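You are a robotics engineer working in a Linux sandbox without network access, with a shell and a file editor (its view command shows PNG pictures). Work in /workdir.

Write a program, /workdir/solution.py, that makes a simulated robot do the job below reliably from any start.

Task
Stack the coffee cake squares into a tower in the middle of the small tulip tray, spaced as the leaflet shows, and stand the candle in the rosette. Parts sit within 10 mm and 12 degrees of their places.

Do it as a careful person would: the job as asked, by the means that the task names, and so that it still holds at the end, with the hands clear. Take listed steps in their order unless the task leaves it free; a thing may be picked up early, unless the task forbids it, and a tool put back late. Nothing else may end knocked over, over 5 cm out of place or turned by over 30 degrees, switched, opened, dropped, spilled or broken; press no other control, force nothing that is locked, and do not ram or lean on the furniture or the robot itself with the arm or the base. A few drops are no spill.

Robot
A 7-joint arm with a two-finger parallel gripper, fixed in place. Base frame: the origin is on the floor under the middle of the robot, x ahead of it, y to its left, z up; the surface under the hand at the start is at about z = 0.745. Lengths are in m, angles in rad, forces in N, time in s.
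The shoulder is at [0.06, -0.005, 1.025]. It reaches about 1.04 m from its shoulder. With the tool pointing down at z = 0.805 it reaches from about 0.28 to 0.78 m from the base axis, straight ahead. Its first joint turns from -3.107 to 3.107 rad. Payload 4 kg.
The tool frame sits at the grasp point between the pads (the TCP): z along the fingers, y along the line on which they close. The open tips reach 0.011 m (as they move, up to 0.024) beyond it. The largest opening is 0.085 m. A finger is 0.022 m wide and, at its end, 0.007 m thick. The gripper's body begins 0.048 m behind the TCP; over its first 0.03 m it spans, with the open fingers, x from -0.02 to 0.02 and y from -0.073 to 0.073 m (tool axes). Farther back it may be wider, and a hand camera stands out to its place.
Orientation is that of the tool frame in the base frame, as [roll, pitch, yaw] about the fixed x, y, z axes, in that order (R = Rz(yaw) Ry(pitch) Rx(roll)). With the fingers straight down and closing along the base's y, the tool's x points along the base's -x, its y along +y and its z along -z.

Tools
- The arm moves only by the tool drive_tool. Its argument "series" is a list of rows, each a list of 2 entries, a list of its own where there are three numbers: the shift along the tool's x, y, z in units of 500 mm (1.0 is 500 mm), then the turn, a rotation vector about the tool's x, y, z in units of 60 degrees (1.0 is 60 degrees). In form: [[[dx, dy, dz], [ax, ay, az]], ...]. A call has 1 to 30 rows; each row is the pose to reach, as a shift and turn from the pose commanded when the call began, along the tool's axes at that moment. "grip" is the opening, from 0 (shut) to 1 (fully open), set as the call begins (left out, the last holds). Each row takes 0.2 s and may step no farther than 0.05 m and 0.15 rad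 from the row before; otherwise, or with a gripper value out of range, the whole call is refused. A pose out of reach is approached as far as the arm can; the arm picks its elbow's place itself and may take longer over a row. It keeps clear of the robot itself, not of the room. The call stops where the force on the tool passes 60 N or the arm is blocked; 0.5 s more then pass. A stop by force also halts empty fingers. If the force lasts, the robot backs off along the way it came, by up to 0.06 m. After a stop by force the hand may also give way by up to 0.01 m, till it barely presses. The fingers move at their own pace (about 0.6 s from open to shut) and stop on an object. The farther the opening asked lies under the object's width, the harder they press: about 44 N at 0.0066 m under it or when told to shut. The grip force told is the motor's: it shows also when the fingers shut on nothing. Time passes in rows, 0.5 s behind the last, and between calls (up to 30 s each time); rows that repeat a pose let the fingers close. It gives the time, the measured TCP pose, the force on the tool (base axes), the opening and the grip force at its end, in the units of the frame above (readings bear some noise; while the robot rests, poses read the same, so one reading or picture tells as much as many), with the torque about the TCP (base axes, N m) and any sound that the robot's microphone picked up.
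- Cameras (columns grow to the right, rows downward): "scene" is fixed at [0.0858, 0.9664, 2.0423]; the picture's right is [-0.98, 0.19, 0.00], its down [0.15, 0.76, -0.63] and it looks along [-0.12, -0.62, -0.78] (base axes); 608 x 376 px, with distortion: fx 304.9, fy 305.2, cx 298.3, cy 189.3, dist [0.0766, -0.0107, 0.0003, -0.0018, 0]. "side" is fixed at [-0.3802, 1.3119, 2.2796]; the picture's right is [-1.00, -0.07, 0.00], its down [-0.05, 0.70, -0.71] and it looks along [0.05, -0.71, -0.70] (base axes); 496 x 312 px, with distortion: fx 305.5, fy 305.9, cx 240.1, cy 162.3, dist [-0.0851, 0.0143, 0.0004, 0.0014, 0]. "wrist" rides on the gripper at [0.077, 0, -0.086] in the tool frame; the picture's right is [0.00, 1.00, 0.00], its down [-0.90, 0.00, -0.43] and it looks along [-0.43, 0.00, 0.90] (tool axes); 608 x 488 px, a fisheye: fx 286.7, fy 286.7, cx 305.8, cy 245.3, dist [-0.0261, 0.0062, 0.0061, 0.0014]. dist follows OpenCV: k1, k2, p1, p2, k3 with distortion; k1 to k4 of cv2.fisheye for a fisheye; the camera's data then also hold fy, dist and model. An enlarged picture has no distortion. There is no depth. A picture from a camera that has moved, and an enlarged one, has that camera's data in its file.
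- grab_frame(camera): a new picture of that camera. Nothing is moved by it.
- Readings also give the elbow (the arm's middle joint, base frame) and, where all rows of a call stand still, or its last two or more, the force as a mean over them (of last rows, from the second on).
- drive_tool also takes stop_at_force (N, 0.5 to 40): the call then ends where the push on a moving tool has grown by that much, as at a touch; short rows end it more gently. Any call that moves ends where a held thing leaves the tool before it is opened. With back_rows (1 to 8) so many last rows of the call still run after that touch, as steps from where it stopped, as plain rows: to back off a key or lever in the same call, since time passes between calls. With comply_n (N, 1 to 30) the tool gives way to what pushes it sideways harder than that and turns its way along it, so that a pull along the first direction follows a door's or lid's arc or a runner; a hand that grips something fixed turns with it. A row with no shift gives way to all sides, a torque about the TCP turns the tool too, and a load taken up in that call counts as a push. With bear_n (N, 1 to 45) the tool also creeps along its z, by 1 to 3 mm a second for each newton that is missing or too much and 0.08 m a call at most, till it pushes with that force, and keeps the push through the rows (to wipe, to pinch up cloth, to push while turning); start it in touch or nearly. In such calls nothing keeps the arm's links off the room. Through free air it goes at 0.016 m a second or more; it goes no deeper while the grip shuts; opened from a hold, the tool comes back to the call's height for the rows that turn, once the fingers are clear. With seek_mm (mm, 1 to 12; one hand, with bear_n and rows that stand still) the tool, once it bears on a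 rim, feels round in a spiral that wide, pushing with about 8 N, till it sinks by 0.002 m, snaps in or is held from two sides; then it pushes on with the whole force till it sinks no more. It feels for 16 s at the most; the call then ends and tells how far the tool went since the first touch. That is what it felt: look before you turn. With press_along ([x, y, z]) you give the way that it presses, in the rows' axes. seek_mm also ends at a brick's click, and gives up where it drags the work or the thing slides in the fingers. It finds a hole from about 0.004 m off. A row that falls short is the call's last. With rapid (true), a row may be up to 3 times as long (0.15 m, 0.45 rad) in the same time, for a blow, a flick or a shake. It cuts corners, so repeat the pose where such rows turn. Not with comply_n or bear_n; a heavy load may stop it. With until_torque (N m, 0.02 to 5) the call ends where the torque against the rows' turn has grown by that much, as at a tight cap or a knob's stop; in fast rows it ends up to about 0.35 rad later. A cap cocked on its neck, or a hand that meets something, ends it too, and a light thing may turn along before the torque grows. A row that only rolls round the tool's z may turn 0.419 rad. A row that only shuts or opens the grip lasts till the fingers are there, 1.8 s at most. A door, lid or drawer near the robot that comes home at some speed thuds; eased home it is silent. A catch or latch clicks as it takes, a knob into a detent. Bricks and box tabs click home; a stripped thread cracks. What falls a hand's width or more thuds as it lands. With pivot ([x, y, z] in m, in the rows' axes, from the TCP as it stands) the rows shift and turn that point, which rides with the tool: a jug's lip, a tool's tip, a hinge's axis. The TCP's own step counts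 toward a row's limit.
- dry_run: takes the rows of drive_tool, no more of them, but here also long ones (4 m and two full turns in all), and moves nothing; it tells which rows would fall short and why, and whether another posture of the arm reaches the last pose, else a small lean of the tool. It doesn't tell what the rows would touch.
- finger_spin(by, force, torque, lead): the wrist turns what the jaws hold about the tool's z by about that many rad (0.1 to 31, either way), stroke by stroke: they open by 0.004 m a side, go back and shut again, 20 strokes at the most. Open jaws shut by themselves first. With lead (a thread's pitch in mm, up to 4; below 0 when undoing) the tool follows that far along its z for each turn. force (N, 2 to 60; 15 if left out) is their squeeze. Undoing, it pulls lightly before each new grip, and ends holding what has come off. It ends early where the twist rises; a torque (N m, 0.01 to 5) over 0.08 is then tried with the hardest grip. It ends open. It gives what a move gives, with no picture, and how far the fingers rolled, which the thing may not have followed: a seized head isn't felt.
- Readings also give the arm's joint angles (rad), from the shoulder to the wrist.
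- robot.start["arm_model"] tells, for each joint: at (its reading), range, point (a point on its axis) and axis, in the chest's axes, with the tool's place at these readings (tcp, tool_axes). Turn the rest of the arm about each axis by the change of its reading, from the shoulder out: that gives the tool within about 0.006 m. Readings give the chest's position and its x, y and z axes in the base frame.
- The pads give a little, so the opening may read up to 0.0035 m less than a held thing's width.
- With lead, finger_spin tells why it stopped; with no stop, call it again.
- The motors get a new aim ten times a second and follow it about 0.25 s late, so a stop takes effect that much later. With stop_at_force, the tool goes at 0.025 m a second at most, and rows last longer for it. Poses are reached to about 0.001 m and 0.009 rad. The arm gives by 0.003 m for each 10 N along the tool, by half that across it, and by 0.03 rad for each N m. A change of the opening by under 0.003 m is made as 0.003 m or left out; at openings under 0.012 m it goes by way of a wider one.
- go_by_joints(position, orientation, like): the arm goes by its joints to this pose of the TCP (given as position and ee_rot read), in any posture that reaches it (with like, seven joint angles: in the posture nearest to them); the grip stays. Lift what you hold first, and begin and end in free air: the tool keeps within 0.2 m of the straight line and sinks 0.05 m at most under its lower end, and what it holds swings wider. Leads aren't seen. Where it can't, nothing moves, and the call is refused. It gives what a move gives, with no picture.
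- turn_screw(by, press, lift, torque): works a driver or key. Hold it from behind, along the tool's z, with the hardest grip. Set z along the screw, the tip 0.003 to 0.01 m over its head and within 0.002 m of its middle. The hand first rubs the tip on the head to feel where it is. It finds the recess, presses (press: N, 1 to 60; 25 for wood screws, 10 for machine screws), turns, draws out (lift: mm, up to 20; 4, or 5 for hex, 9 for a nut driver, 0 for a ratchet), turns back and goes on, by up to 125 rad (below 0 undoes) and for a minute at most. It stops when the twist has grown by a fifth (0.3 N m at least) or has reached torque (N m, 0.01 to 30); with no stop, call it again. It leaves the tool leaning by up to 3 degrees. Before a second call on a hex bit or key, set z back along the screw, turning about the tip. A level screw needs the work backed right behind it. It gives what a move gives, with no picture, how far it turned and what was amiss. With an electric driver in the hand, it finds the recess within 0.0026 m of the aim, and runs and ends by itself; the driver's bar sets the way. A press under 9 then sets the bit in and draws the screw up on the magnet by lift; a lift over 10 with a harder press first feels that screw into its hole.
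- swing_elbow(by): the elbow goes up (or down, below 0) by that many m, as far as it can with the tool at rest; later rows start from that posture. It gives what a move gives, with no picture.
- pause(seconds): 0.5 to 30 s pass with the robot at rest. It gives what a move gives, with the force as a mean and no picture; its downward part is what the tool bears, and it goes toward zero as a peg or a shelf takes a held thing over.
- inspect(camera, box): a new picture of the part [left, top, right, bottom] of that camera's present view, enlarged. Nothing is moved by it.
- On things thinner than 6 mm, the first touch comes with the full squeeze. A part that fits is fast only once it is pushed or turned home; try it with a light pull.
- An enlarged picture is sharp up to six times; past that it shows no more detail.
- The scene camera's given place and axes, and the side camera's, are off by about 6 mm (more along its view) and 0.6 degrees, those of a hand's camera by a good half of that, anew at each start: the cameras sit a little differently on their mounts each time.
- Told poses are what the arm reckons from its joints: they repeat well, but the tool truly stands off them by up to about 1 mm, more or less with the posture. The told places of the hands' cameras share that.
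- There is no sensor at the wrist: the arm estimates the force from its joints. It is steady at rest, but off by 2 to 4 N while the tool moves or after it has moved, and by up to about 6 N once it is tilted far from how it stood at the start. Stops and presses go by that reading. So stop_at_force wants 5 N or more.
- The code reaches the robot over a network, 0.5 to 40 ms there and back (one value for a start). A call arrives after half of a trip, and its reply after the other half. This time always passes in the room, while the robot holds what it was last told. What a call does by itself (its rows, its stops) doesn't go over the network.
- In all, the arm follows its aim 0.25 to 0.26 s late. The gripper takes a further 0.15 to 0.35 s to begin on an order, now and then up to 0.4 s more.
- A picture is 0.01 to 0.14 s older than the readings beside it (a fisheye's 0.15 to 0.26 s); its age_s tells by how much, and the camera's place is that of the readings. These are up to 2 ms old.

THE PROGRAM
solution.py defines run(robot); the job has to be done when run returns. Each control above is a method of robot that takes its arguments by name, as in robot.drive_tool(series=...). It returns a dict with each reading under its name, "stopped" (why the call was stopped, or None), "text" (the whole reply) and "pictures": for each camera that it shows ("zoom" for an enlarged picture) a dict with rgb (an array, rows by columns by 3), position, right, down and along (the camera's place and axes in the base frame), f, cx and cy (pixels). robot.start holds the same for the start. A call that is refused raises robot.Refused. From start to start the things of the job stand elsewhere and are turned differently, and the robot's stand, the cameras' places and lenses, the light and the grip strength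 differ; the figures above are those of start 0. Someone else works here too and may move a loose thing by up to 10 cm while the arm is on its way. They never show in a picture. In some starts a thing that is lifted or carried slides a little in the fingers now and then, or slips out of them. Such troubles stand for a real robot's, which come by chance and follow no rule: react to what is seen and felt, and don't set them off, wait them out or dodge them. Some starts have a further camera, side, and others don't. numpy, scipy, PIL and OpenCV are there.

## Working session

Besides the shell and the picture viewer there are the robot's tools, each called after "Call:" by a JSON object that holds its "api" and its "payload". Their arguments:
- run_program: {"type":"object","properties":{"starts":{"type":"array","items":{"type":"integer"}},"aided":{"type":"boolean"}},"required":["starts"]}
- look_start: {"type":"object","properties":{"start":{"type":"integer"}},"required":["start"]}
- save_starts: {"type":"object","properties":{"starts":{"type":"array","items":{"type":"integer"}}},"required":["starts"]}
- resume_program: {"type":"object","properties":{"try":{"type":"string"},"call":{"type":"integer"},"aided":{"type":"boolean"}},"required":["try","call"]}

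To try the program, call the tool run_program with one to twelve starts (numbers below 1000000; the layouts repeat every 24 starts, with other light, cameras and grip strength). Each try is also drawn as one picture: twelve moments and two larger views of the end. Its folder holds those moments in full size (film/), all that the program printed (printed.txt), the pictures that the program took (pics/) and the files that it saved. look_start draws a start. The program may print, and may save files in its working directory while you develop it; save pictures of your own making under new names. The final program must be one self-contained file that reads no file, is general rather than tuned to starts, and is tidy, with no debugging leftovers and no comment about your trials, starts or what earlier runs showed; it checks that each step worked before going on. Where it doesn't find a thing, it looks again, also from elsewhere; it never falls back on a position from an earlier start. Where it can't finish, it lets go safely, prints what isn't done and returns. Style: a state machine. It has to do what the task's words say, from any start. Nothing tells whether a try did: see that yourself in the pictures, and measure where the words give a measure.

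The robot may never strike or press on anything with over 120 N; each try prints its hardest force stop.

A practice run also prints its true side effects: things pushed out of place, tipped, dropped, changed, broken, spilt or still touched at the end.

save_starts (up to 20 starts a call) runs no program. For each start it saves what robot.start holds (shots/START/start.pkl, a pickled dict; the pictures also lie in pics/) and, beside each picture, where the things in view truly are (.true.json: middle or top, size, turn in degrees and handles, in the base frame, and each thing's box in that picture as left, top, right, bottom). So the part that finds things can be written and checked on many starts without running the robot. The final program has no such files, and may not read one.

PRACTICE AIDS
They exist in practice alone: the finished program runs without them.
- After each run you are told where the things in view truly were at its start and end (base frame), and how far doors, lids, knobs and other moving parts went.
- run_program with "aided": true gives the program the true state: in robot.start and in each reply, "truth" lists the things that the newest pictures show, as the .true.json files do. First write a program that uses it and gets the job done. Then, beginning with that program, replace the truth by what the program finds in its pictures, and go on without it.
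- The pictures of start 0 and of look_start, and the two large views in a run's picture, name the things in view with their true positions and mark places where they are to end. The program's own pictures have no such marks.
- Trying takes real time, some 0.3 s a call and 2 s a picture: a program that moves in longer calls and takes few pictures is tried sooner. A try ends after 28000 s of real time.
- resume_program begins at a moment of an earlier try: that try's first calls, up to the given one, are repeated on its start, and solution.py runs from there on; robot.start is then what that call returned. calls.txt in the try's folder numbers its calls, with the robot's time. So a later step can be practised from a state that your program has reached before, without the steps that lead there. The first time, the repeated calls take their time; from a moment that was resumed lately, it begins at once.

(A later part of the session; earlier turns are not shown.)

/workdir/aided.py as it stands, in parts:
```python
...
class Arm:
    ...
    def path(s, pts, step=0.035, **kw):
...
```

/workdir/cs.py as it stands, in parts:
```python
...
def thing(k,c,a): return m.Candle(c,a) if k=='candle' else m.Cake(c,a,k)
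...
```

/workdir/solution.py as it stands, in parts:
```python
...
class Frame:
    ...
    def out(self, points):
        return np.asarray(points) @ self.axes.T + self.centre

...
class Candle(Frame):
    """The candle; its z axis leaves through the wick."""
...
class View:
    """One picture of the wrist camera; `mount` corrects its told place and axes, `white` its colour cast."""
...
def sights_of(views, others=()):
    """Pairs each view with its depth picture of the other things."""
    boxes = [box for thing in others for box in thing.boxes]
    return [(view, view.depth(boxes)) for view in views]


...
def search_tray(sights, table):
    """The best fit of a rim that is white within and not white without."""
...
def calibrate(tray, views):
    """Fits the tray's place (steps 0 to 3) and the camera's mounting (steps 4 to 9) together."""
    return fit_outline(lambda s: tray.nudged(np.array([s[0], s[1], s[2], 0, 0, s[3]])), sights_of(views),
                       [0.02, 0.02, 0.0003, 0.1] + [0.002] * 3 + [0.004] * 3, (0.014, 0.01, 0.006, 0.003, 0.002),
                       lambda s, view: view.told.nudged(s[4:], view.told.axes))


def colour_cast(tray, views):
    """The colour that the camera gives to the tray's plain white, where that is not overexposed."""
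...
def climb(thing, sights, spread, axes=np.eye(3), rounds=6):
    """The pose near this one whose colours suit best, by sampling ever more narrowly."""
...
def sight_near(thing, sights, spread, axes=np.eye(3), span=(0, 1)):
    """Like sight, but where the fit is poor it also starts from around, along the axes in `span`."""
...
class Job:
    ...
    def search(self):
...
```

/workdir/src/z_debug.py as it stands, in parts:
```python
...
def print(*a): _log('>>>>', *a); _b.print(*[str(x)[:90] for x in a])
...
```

```bash
cd /workdir && sed -n 1,44p solution.py && sed -n 205,248p solution.py && sed -n 352,470p solution.py && sed -n 1236,1360p solution.py && sed -n 1615,1671p solution.py; cat runs/050_start5063/pics/528_wrist.json; ls runs/050_start5063 runs/050_start5063/film
```

```text
"""Builds the cake tower of the leaflet on the tulip tray and stands the candle in its rosette.

Everything is found with the wrist camera by fitting shape models to its pictures. The job runs as
a state machine (class Job) that plans each move anew from what was last seen.
"""
from collections import Counter
from dataclasses import dataclass, replace
from functools import lru_cache
from itertools import product

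import cv2
import numpy as np
from scipy.ndimage import maximum_filter
from scipy.spatial.transform import Rotation

UP = np.array([0.0, 0.0, 1.0])
TABLE_HEIGHT = 0.745
WORK_AREA = np.array([[0.28, -0.62], [0.84, 0.62]])
BACK_LIMIT, BACK_SLOPE = 0.778, 0.5     # the hand stays before this leaning plane, clear of the leaflet

CAKE_HALF = np.array([0.024, 0.024, 0.018])
ROSETTE_HALF = np.array([0.013, 0.013, 0.007])
KINDS = ("chocolate", "white", "coffee", "rosette")

# Heights along the candle from the point where it is gripped, and its radii.
SPIKE_TIP, COLLAR_FOOT, COLLAR_TOP, SHOULDER, WAX_TOP, WICK_TOP = -0.053, -0.035, -0.0315, 0.0235, 0.0275, 0.034
SPIKE_RADIUS, WAX_RADIUS, COLLAR_RADIUS, HOLDER_RADIUS = 0.002, 0.005, 0.007, 0.014
CANDLE_SEAT = 0.07      # from the rosette square's centre up to that point of the seated candle

TRAY_HALF = np.array([0.1665, 0.113])
TRAY_FLOOR, TRAY_SIDE, TRAY_END, TRAY_RAMP = 0.004, 0.0138, 0.033, 0.127

# The leaflet's places in building order: kind, offsets in pitches along the tray's axes, layer.
PITCH = 0.064
PLACES = ([("chocolate", 0, 0, 0)]
          + [("chocolate", i, j, 0) for i, j in product((1, -1), repeat=2)]
          + [("white", i, j, 0) for i, j in ((1, 0), (-1, 0), (0, 1), (0, -1))]
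          + [("coffee", i, j, 1) for i, j in product((0.5, -0.5), repeat=2)]
          + [("rosette", 0, 0, 2), ("candle", 0, 0, 3)])
NEEDED = Counter(kind for kind, *_ in PLACES)


# ---------------------------------------------------------------- shapes


@dataclass(frozen=True, eq=False)
class Candle(Frame):
    """The candle; its z axis leaves through the wick."""
    kind = "candle"

    def pinched(self, way, opening):
        return self

    def part(self, low, high, radius):
        return Box(self.out(UP * (low + high) / 2), self.axes, np.array([radius, radius, (high - low) / 2]))

    @property
    def body(self):
        return self.part(COLLAR_FOOT, WICK_TOP, WAX_RADIUS)

    @property
    def holder(self):
        return self.part(SPIKE_TIP, COLLAR_FOOT - 0.002, HOLDER_RADIUS)

    @property
    def boxes(self):
        return [self.body]

    def outline(self, eye):
        eye = self.local(eye)
        off_axis = np.hypot(*eye[:2]) + 1e-9
        heights, radii = np.tile(CANDLE_FLANKS, (2, 1)).T
        grazing = np.repeat([1, -1], len(CANDLE_FLANKS)) * np.arccos(np.minimum(radii / off_axis, 1))
        flanks = spokes(np.arctan2(eye[1], eye[0]) + grazing) * radii[:, None] + np.outer(heights, UP)
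        outward = spokes(np.linspace(0, 2 * np.pi, 14, endpoint=False))
        height, radius, *normals = CANDLE_RINGS.T[..., None, None]
        rings = outward * radius + UP * height
        lower, upper = (((eye - rings) * (outward * across + UP * along)).sum(-1) > 0
                        for across, along in (normals[:2], normals[2:]))
        shown = lower != upper
        shown[1] &= outward @ eye > -0.6 * off_axis
        shown[2] = lower[2] & upper[2]
        points = np.vstack([flanks, rings.reshape(-1, 3)])
        ways = np.vstack([np.tile(UP, (len(flanks), 1)), np.tile(np.cross(UP, outward), (len(rings), 1))])
        return (self.out(points), ways @ self.axes.T,
                np.r_[np.full(len(flanks), off_axis > 3 * WAX_RADIUS), shown.ravel()], np.zeros(len(points)))


    return np.dstack([unit(offset + 1e-9) * np.sin(angle)[..., None], np.cos(angle)])


class View:
    """One picture of the wrist camera; `mount` corrects its told place and axes, `white` its colour cast."""

    def __init__(self, picture, hand, mount, white):
        self.rgb = np.asarray(picture["rgb"], np.float32)[..., :3]
        self.focal, self.middle = float(picture["f"]), (float(picture["cx"]), float(picture["cy"]))
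        fisheye = picture.get("model") == "fisheye"
        self.distortion = tuple(float(k) for k in picture["dist"]) if fisheye else None
        axes = Rotation.from_matrix(np.array([picture[name] for name in ("right", "down", "along")]).T).as_matrix()
        self.told = Frame(np.array(picture["position"], float), axes)
        self.camera = self.told.nudged(mount, self.told.axes)
        self.classes = colour_classes(self.rgb, white)
        smooth = cv2.GaussianBlur(self.rgb, (0, 0), 0.9)
        level = cv2.GaussianBlur(self.rgb.mean(2), (0, 0), 6)[..., None] + 25
        self.slopes = [cv2.Sobel(smooth, cv2.CV_32F, *way, ksize=1) / level for way in ((1, 0), (0, 1))]
        rays = pixel_rays(self.rgb.shape[:2], self.focal, self.middle, self.distortion)
        self.rays = rays @ self.camera.axes.T
        self.free = np.where(rays[..., 2] > np.cos(FIELD_OF_VIEW), np.inf, 0)
        self.free[[0, -1]] = self.free[:, [0, -1]] = 0
        self.hide(hand)

    def hide(self, boxes):
        self.free = self.depth(boxes)

    def depth(self, boxes):
        """How far each ray gets before it meets the hand or one of the boxes."""
        depth = self.free.copy()
        for box in boxes:
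            box = replace(box, half=box.half + 0.0015)
            way = box.centre - self.camera.centre
            spread = way @ way - box.half @ box.half
            near = self.rays @ way > (np.sqrt(spread) if spread > 0 else -np.inf)
            depth[near] = np.minimum(depth[near], box.entry(self.camera.centre, self.rays[near]))
        return depth

    def project(self, points, camera=None):
        x, y, z = np.moveaxis((camera or self.camera).local(points).astype(np.float32), -1, 0)
        off_axis = np.sqrt(x * x + y * y) + 1e-9
        scale = self.focal * lens_radius(np.minimum(np.arctan2(off_axis, z), 1.5), self.distortion) / off_axis
        return np.stack([x * scale + self.middle[0], y * scale + self.middle[1]], -1)

    def lookup(self, points, depth):
        """Row and column of each point, and whether nothing hides it."""
        pixels = self.project(points) + 0.5
        row = np.clip(pixels[..., 1], 0, self.rgb.shape[0] - 1).astype(int)
        column = np.clip(pixels[..., 0], 0, self.rgb.shape[1] - 1).astype(int)
        way = points - self.camera.centre
        return row, column, np.einsum("...i,...i", way, way) < depth[row // 2, column // 2] ** 2

    def find_edges(self, pixels, normals, sign, reach):
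        """Offset along each normal (pixels) of the best colour step within reach, and its strength."""
        steps = np.linspace(-1, 1, 41)
        spots = (pixels[:, None] + normals[:, None] * (reach[:, None] * steps)[..., None]).astype(np.float32)
        across = sum(cv2.remap(slope, spots[..., 0], spots[..., 1], cv2.INTER_CUBIC) * normals[:, axis, None, None]
                     for axis, slope in enumerate(self.slopes))
        strength = np.linalg.norm(across, axis=2) * np.where(across.sum(2) * sign[:, None] < 0, 0.35, 1)
        peaks = np.zeros_like(strength)
        inner = strength[:, 1:-1]
        peaks[:, 1:-1] = inner * ((inner >= strength[:, :-2]) & (inner >= strength[:, 2:]))
        best = (np.sqrt(peaks) * (1 - 0.5 * steps ** 2)).argmax(1)
        return steps[best] * reach, peaks[np.arange(len(best)), best]


def sights_of(views, others=()):
    """Pairs each view with its depth picture of the other things."""
    boxes = [box for thing in others for box in thing.boxes]
    return [(view, view.depth(boxes)) for view in views]


@dataclass
class Fit:
    """A fitted thing, its steps from the guess, the share of its edges found, and their number."""
    thing: Frame
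    step: np.ndarray
    support: float
    points: int


def fit_outline(make, sights, spread, reaches, camera=lambda step, view: view.camera):
    """Lays the outline of make(step) on the edges in the pictures; `spread` is each step's prior."""
    spread = np.asarray(spread, float)
    step, support, points = np.zeros(len(spread)), 0.0, 0
    for reach in reaches:
        probes = [step] + list(step + 0.01 * np.diag(spread))
        things = [make(probe) for probe in probes]
        rows, misses, weights = [], [], []
        for view, depth in sights:
            eye = view.camera.centre
            spots, ways, shown, sign = things[0].outline(eye)
            shown = shown & view.lookup(spots, depth)[2]
            if not shown.any():
                continue
            pixels = np.array([view.project(thing.outline(eye)[0][shown], camera(probe, view))
                               for probe, thing in zip(probes, things)], float)
            ahead = view.project(spots[shown] + 0.002 * unit(ways[shown]), camera(step, view))
            normals = unit(ahead - pixels[0] + 1e-9) @ np.array([[0, 1], [-1, 0]])
            scale = view.focal / np.linalg.norm(spots[shown] - eye, axis=1)
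            offset, strength = view.find_edges(pixels[0], normals, sign[shown], 1.5 + reach * scale)
            noise = 0.5 + 0.0004 * scale
            rows.append(((pixels[1:] - pixels[0]) * normals).sum(2).T / 0.01 / noise[:, None])
            misses.append(offset / noise)
            weights.append(ramp(strength, 0.03, 0.12))
        if not rows:
            return Fit(make(step), step, 0.0, 0)
        rows, misses, weights = np.vstack(rows), np.concatenate(misses), np.concatenate(weights)
        change = np.zeros(len(step))
        for tolerance in np.geomspace(max(reach / 0.001, 1.2), 1.2, 6):
            trust = weights / (1 + ((misses - rows @ change) / tolerance) ** 2)
            change = np.linalg.solve((rows.T * trust) @ rows + np.eye(len(step)),
                                     rows.T @ (trust * misses) - step / spread)
        step = step + change * spread
        support, points = np.mean(weights * (np.abs(misses - rows @ change) < 1.5)), len(rows)
    return Fit(make(step), step, support, points)


# ---------------------------------------------------------------- finding the tray
class Job:
    """The state machine. Each state does one step, checks it and returns the next state.

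    start > find_tray > search > plan > approach > grip > carry > lower > release > check > plan ...
    A step that fails raises an Upset, which leads to search and from there to plan again."""

    def __init__(self, robot):
        self.arm = Arm(robot)
        self.planner = Planner()
        self.tray = None
        self.things = []            # cakes and candle as last seen, without the one in the hand
        self.home_spots = []        # where cakes stood at first: flat places to put one aside
        self.candle_home = None
        self.searches = []          # where to look next while something is missing
        self.layers_checked = 0
        self.tries = Counter()      # by place: how often it was filled
        self.detours = 0            # moves made only to clear the way
        self.stuck = None           # the thing that these moves are to free
        self.dead_ends = 0          # how often no move was found
        self.place = None           # index in PLACES of the place being filled; None when putting aside
        self.move = None
        self.upsets = 0

    def run(self):
        state = self.start
        for _ in range(MOST_STEPS):
            try:
                state = state()
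            except Upset as upset:
                state = self.recover(upset, state)
            if state is None:
                break
        self.wind_up()

    # ---- what is known

    @property
    def scene(self):
        return self.things + [part for part in (self.tray, self.candle_home and self.candle_home.holder) if part]

    @property
    def missing(self):
        return NEEDED - Counter(thing.kind for thing in self.things + [self.arm.held] if thing)

    def goal(self, place):
        kind, along, across, layer = PLACES[place]
        if kind == "candle":
            seat = self.goal(place - 1).out(UP * CANDLE_SEAT)
            middle = next((thing.out(UP * CAKE_HALF[2]) for thing in self.things if thing.kind == "rosette"), seat)
            return Candle(np.r_[middle[:2], seat[2]], np.eye(3))
        centre = [along * PITCH, across * PITCH, TRAY_FLOOR + (2 * layer + 1) * CAKE_HALF[2]]
        return Cake(self.tray.out(centre), self.tray.axes, kind)

    def progress(self, strict=True):
        """The places that are still open, the next one first, and the things that fill none."""
        open_places, spare = [], list(self.things)
        for place in range(len(PLACES)):
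            goal = self.goal(place)
            thing = min((thing for thing in spare if thing.kind == goal.kind),
                        key=lambda thing: misfit(thing, goal), default=None)
            easy_to_redo = (strict and thing and thing.kind != "candle" and self.tries[place] < 3
                            and not lying_on(thing, self.things))
            if thing and misfit(thing, goal) < (WELL_PLACED if easy_to_redo else STILL_PLACED):
                spare.remove(thing)
            else:
                open_places.append(place)
        return open_places, spare

    # ---- moving and looking

    def travel(self, tool):
        if self.arm.contorted:
            self.arm.follow([within_reach(self.arm.tool.shifted(UP * (OVERVIEW.centre - self.arm.tool.centre)))])
            self.arm.unfold(OVERVIEW)
        self.arm.follow(Obstacles(self.scene).route(self.arm.tool, tool, self.arm.shape))

    def look_from(self, stations):
        """A picture from each station, beginning with the end of the list that is nearer in yaw."""
        views = []
        first, last = (abs(attitude(tool)[0] - attitude(self.arm.tool)[0]) for tool in (stations[0], stations[-1]))
        for tool in stations if first < last else stations[::-1]:
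            lift = Obstacles(self.scene).lift(tool.out(self.arm.shape), 0.03)
            self.travel(within_reach(tool.shifted(UP * max(lift, 0))))
            views.append(self.arm.look())
            if self.arm.held:
                self.arm.check_cargo(views[-1], self.things)
                views[-1].hide(self.arm.cargo.boxes)
        return views

    def update_tray(self, views):
        """Follows the tray, and what stands on it, to where the pictures show it."""
        sights = sights_of(views, self.things)
        fit = fit_tray(self.tray, sights)
        if fit.support < 0.75:
            fit = max(fit, search_tray(sights_of(views), self.tray.centre[2]), key=lambda fit: fit.support)
        if fit.support < 0.6:
            raise Upset("the tray is not to be seen clearly", self.tray.centre)
        self.things = [thing.carried(self.tray, fit.thing) if self.tray.holds(thing) else thing
                       for thing in self.things]
        self.tray = fit.thing

    def update_things(self, views, area, thorough):
        """Measures the known things in the area anew, forgets those that are gone and finds the missing."""
        table, unseen = self.tray.centre[2], []
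        for thing in sorted(self.things, key=lambda thing: -thing.centre[2]):
            if within(area, thing):
                others = [other for other in self.things if other is not thing]
                sighting = sight_resting(thing, sights_of(views, others))
                hidden = sighting.points < 40
                if sighting.sure and not hidden and overlap(sighting.thing, others) < 0.008:
                    others.append(sighting.thing)
                elif hidden or lying_on(thing, others):
                    others.append(thing)
                else:
                    unseen.append(thing)
                self.things = others
        self.things += find_cakes(views, area, table, self.things, self.missing, thorough)
        covered = [thing for thing in unseen if self.missing[thing.kind] and overlap(thing, self.things) < 0.008]
        if covered:
            wanted = self.missing - Counter(thing.kind for thing in covered)
            covers = find_cakes(views, area, table, self.things + covered, wanted, thorough)
            self.things += covers + [thing for thing in covered if lying_on(thing, covers)]
        if self.missing["candle"]:
            self.things += find_candle(views, area, table, self.things)
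        self.note_homes()
        self.arm.wait_for_fingers()
        self.arm.follow([raised(self.arm.tool, height) for height in (0.01, 0.03, manner.hover)])
        return self.check

    def check(self):
        """Looks at what was set down: from all sides if it was let go tilted or is the candle, which may lean."""
        thing = self.move.thing
        if thing.tilt < 0.25:
            self.things.append(thing)
        if thing.tilt >= 0.25 or thing.kind == "candle":
            self.plan_searches(thing.centre)
            return self.search
        view = self.arm.look()
        if self.place is not None:
            self.check_tray(view)
        self.find_again(thing, view)
        return self.plan

    def recover(self, upset, state):
        """Notes what failed, and goes on by looking around where it happened."""
        print(f"{state.__name__}: {upset}")
        self.upsets += 1
        if self.upsets > MOST_UPSETS:
            return None
        if self.tray is None:
            return self.start
        if state in (self.approach, self.grip) and not self.arm.held:
            self.planner.failures.append(self.move.grasp)
        elif state in (self.carry, self.lower) and self.arm.held:
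            self.planner.failures.append(self.move.drop)
        self.plan_searches(upset.spot)
        return self.search

    def wind_up(self):
        """Sets down what is still held, takes the hand clear and tells what isn't done."""
        try:
            if self.arm.held:
                self.travel(raised(self.move.grasp, handling(self.arm.held).hover))
                self.arm.follow([self.move.grasp], gently=True)
        except Upset as upset:
            print(f"putting back: {upset}")
        try:
            if self.arm.held:
                self.arm.set_opening(handling(self.arm.held).release)
                self.arm.held = None
            self.travel(OVERVIEW.shifted(np.array([-0.1, 0, 0])))
        except Upset as upset:
            print(f"withdrawing: {upset}")
        undone = self.progress(strict=False)[0] if self.tray else range(len(PLACES))
        if undone:
            print("Not done: " + ", ".join(f"{PLACES[place][0]} in layer {PLACES[place][3] + 1}" for place in undone))
        else:
            print("Done: the tower stands and the candle is in the rosette.")


def run(robot):
    Job(robot).run()
{"position": [0.5216, 0.1096, 1.0883], "right": [0.6932, 0.7207, 0.0067], "down": [0.663, -0.6413, 0.3862], "along": [0.2827, -0.2632, -0.9223], "f": 286.7, "cx": 305.8, "cy": 245.3, "fy": 286.7, "dist": [-0.0261, 0.0062, 0.0061, 0.0014], "model": "fisheye", "age_s": 0.213}runs/050_start5063:
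calls.txt
film
film.png
pics
printed.txt
solution.py

runs/050_start5063/film:
00_0s.png
01_33s.png
02_63s.png
03_102s.png
04_127s.png
05_161s.png
06_199s.png
07_247s.png
08_306s.png
09_426s.png
10_532s.png
11_642s.png
```

```bash
cd /workdir && cat > /tmp/endmont.py <<'E'
import glob,json,numpy as np,cv2,sys,re
sys.path.insert(0,'/workdir')
import solution as S
runs=sorted(glob.glob('runs/049_*')+glob.glob('runs/050_*'))
tiles=[]
for r in runs:
    f=sorted(glob.glob(r+'/pics/*_wrist.png'),key=lambda p:int(re.search(r'(\d+)_wrist',p).group(1)))[-4:]
    row=[]
    for p in (f[0],f[1]):
        im=cv2.imread(p); 
        c=im[60:360,156:456]
        row.append(cv2.resize(c,(240,240)))
    t=np.hstack(row); cv2.putText(t,r[-4:],(4,18),0,0.6,(0,0,255),2); tiles.append(t)
cv2.imwrite('/tmp/endmont.png',np.vstack([np.hstack(tiles[i:i+4]) for i in range(0,24,4)]))
E
python /tmp/endmont.py; for r in runs/049_* runs/050_*; do cmp -s $r/solution.py solution.py && echo -n "same " || echo -n "DIFF "; done; echo; sed -n 497,505p solution.py; sed -n 605,644p solution.py; sed -n 716,760p solution.py; sed -n 1179,1183p solution.py; sed -n 1495,1532p solution.py
```

```text
same same same same same same same same same same same same same same same same same same same same same same same same 


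def calibrate(tray, views):
    """Fits the tray's place (steps 0 to 3) and the camera's mounting (steps 4 to 9) together."""
    return fit_outline(lambda s: tray.nudged(np.array([s[0], s[1], s[2], 0, 0, s[3]])), sights_of(views),
                       [0.02, 0.02, 0.0003, 0.1] + [0.002] * 3 + [0.004] * 3, (0.014, 0.01, 0.006, 0.003, 0.002),
                       lambda s, view: view.told.nudged(s[4:], view.told.axes))



    @property
    def sure(self):
        outlined = self.support > 0.9 and self.points >= 36
        return (self.merit > 1.05 and self.support > 0.62 and (self.colour > 0.25 or outlined)
                and self.colour > max(self.colours.values()) - 0.2)


def sight(thing, sights, spread, axes=np.eye(3)):
    """Fits the thing to the pictures, from a pose that is right to a few millimetres."""
    fit = fit_outline(lambda step: thing.nudged(step, axes), sights, spread, (0.004, 0.0025, 0.0015))
    scores = colour_scores(thing, fit.thing.centre[None], fit.thing.axes, sights)
    return Sighting(fit.thing, {kind: score[0] for kind, score in scores.items()}, fit.support, fit.points)


def best_of(sightings):
    return max(sightings, key=lambda sighting: sighting.merit)


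def sight_near(thing, sights, spread, axes=np.eye(3), span=(0, 1)):
    """Like sight, but where the fit is poor it also starts from around, along the axes in `span`."""
    sighting = sight(thing, sights, spread, axes)
    if sighting.support > 0.75:
        return sighting
    starts = [thing.shifted(axes[:, span] @ step) for step in product((-0.006, 0, 0.006), repeat=2) if any(step)]
    best = best_of([sighting] + [sight(start, sights, spread, axes) for start in starts])
    return sighting if sighting.sure and sighting.merit > best.merit - 0.12 else best


def sight_resting(thing, sights):
    """Fits a thing that lies somewhere; a cake that lies nearly flat on a face is taken to lie flat."""
    sighting = sight_near(thing, sights, ANY_TILT)
    faces = np.vstack([sighting.thing.axes.T, -sighting.thing.axes.T])
    top = faces[faces[:, 2].argmax()]
    if thing.kind == "candle" or top[2] < np.cos(0.25):
        return sighting
    flat = sight_near(sighting.thing.nudged(np.r_[0, 0, 0, np.cross(top, UP)]), sights, FLAT)
    return flat if flat.merit > sighting.merit - 0.08 else sighting




def either_way(candle):
    """The candle and, unless it stands, the same stripe with the wick at the other end."""
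    reverse = candle.nudged(np.array([0, 0, COLLAR_TOP + WAX_TOP, np.pi, 0, 0]), candle.axes)
    return [way for way in (candle, reverse) if way.tilt < 2.6]


def find_candle(views, area, table, known):
    """The candle, standing or lying, as a list of one; empty if the pictures don't show it."""
    sights = sights_of(views, known)
    heights = table + np.array([0.007, 0.016, 0.03, 0.045, 0.06, 0.08, 0.1, 0.12, 0.14, 0.16])
    spots = np.vstack([grid_over(area, 0.005, height).reshape(-1, 3) for height in heights])
    blue, in_sight = np.zeros(len(spots)), np.full(len(spots), 0.5)
    for view, depth in sights:
        row, column, seen = view.lookup(spots, depth)
        blue += seen * view.classes[row, column, CANDLE_BLUE]
        in_sight += seen
    spots = spots[np.argsort(-blue / in_sight)[:3000]]
    scores = np.array([candle_colours(spots, axes, sights) for axes in CANDLE_POSTURES])
    sightings = []
    for _ in range(4):
        k, i = np.unravel_index(scores.argmax(), scores.shape)
        scores[:, np.linalg.norm(spots - spots[i], axis=1) < 0.02] = -1
        rough = climb(Candle(spots[i], CANDLE_POSTURES[k]), sights, TUMBLED)
        sightings += [sight(way, sights, ANY_TILT) for way in either_way(rough)]
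    best = best_of(sightings)
    return [best.thing] if best.sure else []


# ---------------------------------------------------------------- planning

DOWN = np.diag([1.0, -1.0, -1.0])
ORIGIN = Frame(np.zeros(3), np.eye(3))
SHOULDER_JOINT = np.array([0.06, 0.0, 1.025])
WRIST_JOINT = np.array([0.0, 0.0, -0.3095])
UPPER_ARM, FOREARM, FULL_STRETCH = 0.421, 0.314, 0.712
ROW_SHIFT, ROW_TURN = 0.036, 0.115
LEANS = np.array([0, 0.1, 0.2, 0.3, 0.42, 0.55, 0.7, 0.85, 1.05])
AMPLE_ROOM, SNUG_ROOM, LEAST_ROOM = 0.008, -0.0015, -0.005     # between shapes that are a little too large
PLANNED_HEADROOM, LEAST_HEADROOM = 0.018, 0.014                # between the table and the bulk of the hand
MOST_FAILURES = 4                                              # at one tool pose


@dataclass(frozen=True)
    def look(self):
        picture = self.robot.grab_frame(camera="wrist")["pictures"]["wrist"]
        return View(picture, hand_boxes(self.tool, self.opening)[:-2], self.mount, self.white)

    def check_cargo(self, view, others):
    # ---- states

    def start(self):
        self.arm.unfold(OVERVIEW)
        return self.find_tray

    def find_tray(self):
        """Finds the tray, and with it how the camera sits on its mount and tints its pictures."""
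        for aside in (0, 0, 0.25, -0.25, 0):
            rough = search_tray(sights_of(self.look_from([OVERVIEW.shifted(np.array([0, aside, 0]))])), TABLE_HEIGHT)
            if rough.support < 0.2:
                continue
            views = self.look_from(stations_around(rough.thing.centre))
            fit = calibrate(rough.thing, views)
            if fit.support > 0.85:
                self.tray, self.arm.mount, self.arm.white = fit.thing, fit.step[4:], colour_cast(fit.thing, views)
                self.searches = [(part, thorough) for thorough in (False, True) for part in self.parts_of_table()]
                return self.search
        return None

    def parts_of_table(self):
        return [np.array([x, self.tray.centre[1] + y, TABLE_HEIGHT]) for x, y in TABLE_PARTS]

    def plan_searches(self, spot):
        spot = np.r_[np.clip(spot[:2], *WORK_AREA), TABLE_HEIGHT]
        parts = sorted(self.parts_of_table(), key=lambda part: np.linalg.norm(part - spot))
        self.searches = [(part, True) for part in [spot] + parts]

    def search(self):
        spot, thorough = self.searches[0]
        views, area = self.look_from(stations_around(spot)), area_around(spot)
        if within(area, self.tray):
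            self.update_tray(views)
        self.update_things(views, area, thorough)
        self.searches.pop(0)
        return self.plan

    def plan(self):
```

View /tmp/endmont.png

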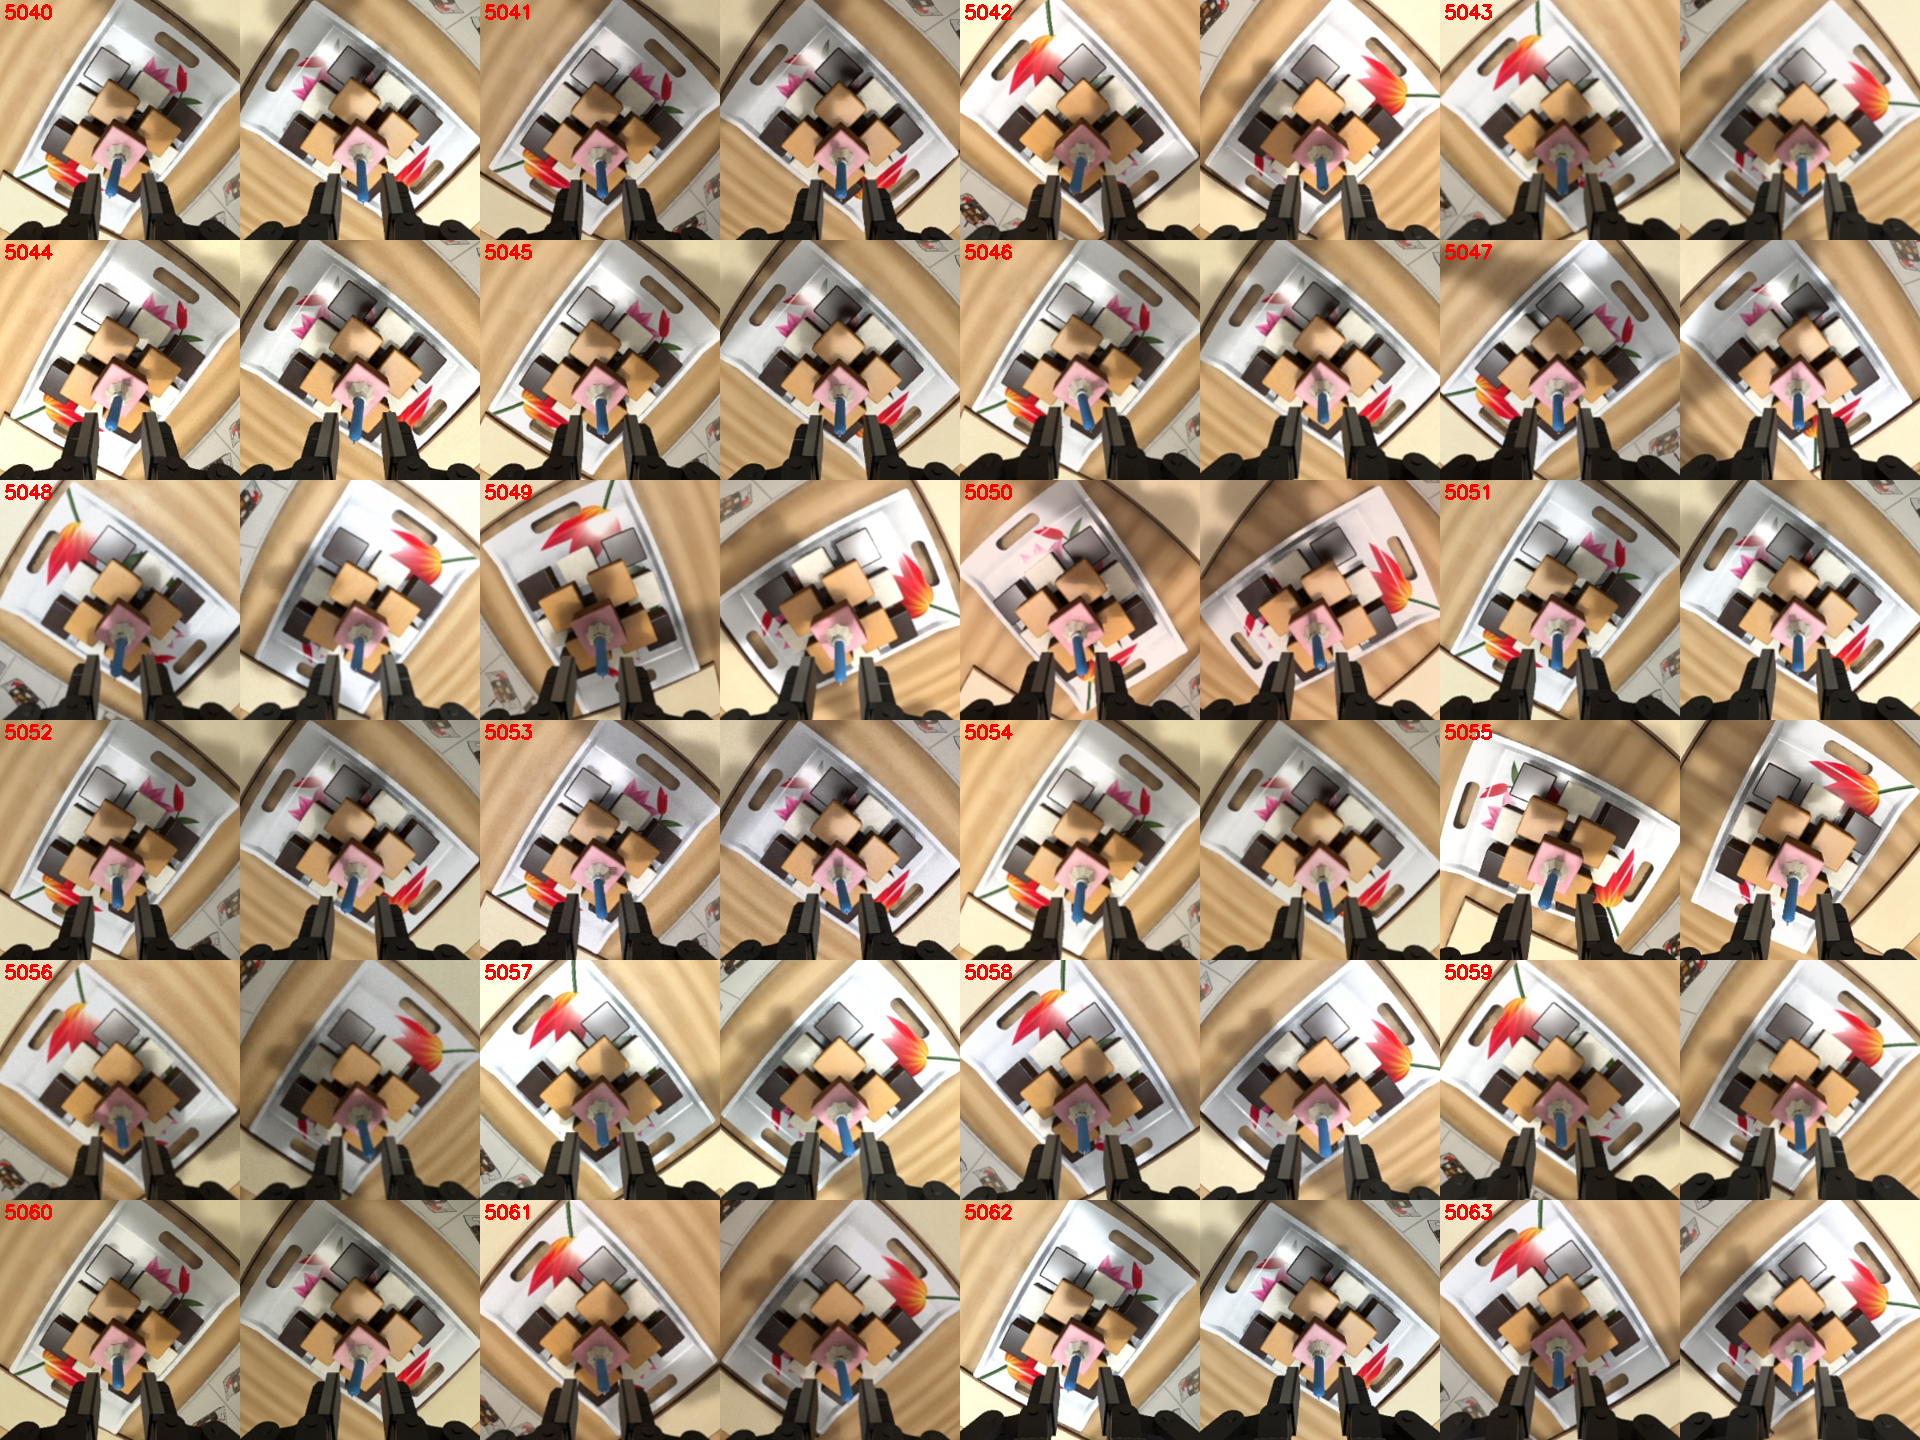

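```bash
cd /workdir && cat > /tmp/lean.py <<'E'
import glob,json,numpy as np,cv2,sys,re
sys.path.insert(0,'/workdir')
import solution as S
from multiprocessing import Pool
def load(p):
    d=json.load(open(p[:-4]+'.json')); d['rgb']=cv2.imread(p)[...,::-1].copy(); return d
def one(r):
    f=sorted(glob.glob(r+'/pics/*_wrist.png'),key=lambda p:int(re.search(r'(\d+)_wrist',p).group(1)))[-4:]
    pics=[load(p) for p in f]
    def views(m,w): return [S.View(p,[],m,w) for p in pics]
    v=views(np.zeros(6),np.ones(3))
    rough=S.search_tray(S.sights_of(v),0.745)
    fit=S.calibrate(rough.thing,v)
    v=views(fit.step[4:],S.colour_cast(fit.thing,v))
    tray=fit.thing
    c=S.Candle(tray.out(np.array([0,0,S.TRAY_FLOOR+5*0.018+S.CANDLE_SEAT])),np.eye(3))
    s=S.sight_near(S.climb(c,S.sights_of(v),S.ANY_TILT),S.sights_of(v),S.ANY_TILT)
    s2=S.sight_near(c,S.sights_of(v),S.ANY_TILT)
    s=max(s,s2,key=lambda s:s.merit)
    return r[-4:],round(fit.support,2),round(float(np.degrees(s.thing.tilt)),1),round(s.support,2),s.points,bool(s.sure)
if __name__=='__main__':
    runs=sorted(glob.glob('runs/049_*')+glob.glob('runs/050_*'))
    with Pool(4) as p: res=p.map(one,runs)
    for x in res: print(x)
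    print('max lean',max(x[2] for x in res))
E
OMP_NUM_THREADS=1 timeout 550 python /tmp/lean.py; rm -rf __pycache__; md5sum solution.py; for r in runs/049_* runs/050_*; do n=$(grep -vc '^Done' $r/printed.txt); [ $n -gt 0 ] && { echo $r; cat $r/printed.txt; }; done
```

```text
('5040', np.float64(0.92), 5.4, np.float64(0.83), 216, True)
('5041', np.float64(0.93), 2.3, np.float64(0.83), 216, True)
('5042', np.float64(0.93), 5.0, np.float64(0.83), 216, True)
('5043', np.float64(0.91), 0.5, np.float64(0.86), 215, True)
('5044', np.float64(0.91), 6.7, np.float64(0.84), 215, True)
('5045', np.float64(0.91), 2.0, np.float64(0.81), 215, True)
('5046', np.float64(0.91), 6.0, np.float64(0.83), 216, True)
('5047', np.float64(0.92), 0.9, np.float64(0.88), 214, True)
('5048', np.float64(0.92), 4.6, np.float64(0.81), 215, True)
('5049', np.float64(0.9), 1.8, np.float64(0.83), 216, True)
('5050', np.float64(0.92), 5.4, np.float64(0.82), 216, True)
('5051', np.float64(0.91), 0.0, np.float64(0.83), 215, True)
('5052', np.float64(0.92), 5.6, np.float64(0.88), 213, True)
('5053', np.float64(0.92), 5.7, np.float64(0.84), 216, True)
('5054', np.float64(0.92), 6.0, np.float64(0.77), 216, True)
('5055', np.float64(0.91), 5.7, np.float64(0.87), 215, True)
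('5056', np.float64(0.93), 6.5, np.float64(0.79), 216, True)
('5057', np.float64(0.93), 5.1, np.float64(0.81), 216, True)
('5058', np.float64(0.92), 2.6, np.float64(0.85), 215, True)
('5059', np.float64(0.92), 2.2, np.float64(0.87), 215, True)
('5060', np.float64(0.92), 5.9, np.float64(0.84), 214, True)
('5061', np.float64(0.92), 5.2, np.float64(0.83), 215, True)
('5062', np.float64(0.92), 5.3, np.float64(0.85), 216, True)
('5063', np.float64(0.92), 0.3, np.float64(0.85), 216, True)
max lean 6.7
133c912b3dd6d02c8ca215d348ee0ba1  solution.py
runs/049_start5043
grip: the coffee square slipped out of the fingers
Done: the tower stands and the candle is in the rosette.
runs/049_start5044
approach: the coffee square nearby is not where it was expected
Done: the tower stands and the candle is in the rosette.
runs/049_start5048
approach: the rosette square is not where it was expected
Done: the tower stands and the candle is in the rosette.
runs/049_start5049
grip: the chocolate square slipped out of the fingers
approach: the coffee square is not where it was expected
Done: the tower stands and the candle is in the rosette.
runs/050_start5052
approach: the white square is not where it was expected
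Done: the tower stands and the candle is in the rosette.
runs/050_start5056
lower: the tray has moved
Done: the tower stands and the candle is in the rosette.
runs/050_start5057
grip: the grip on the chocolate square is not sound
Done: the tower stands and the candle is in the rosette.
```

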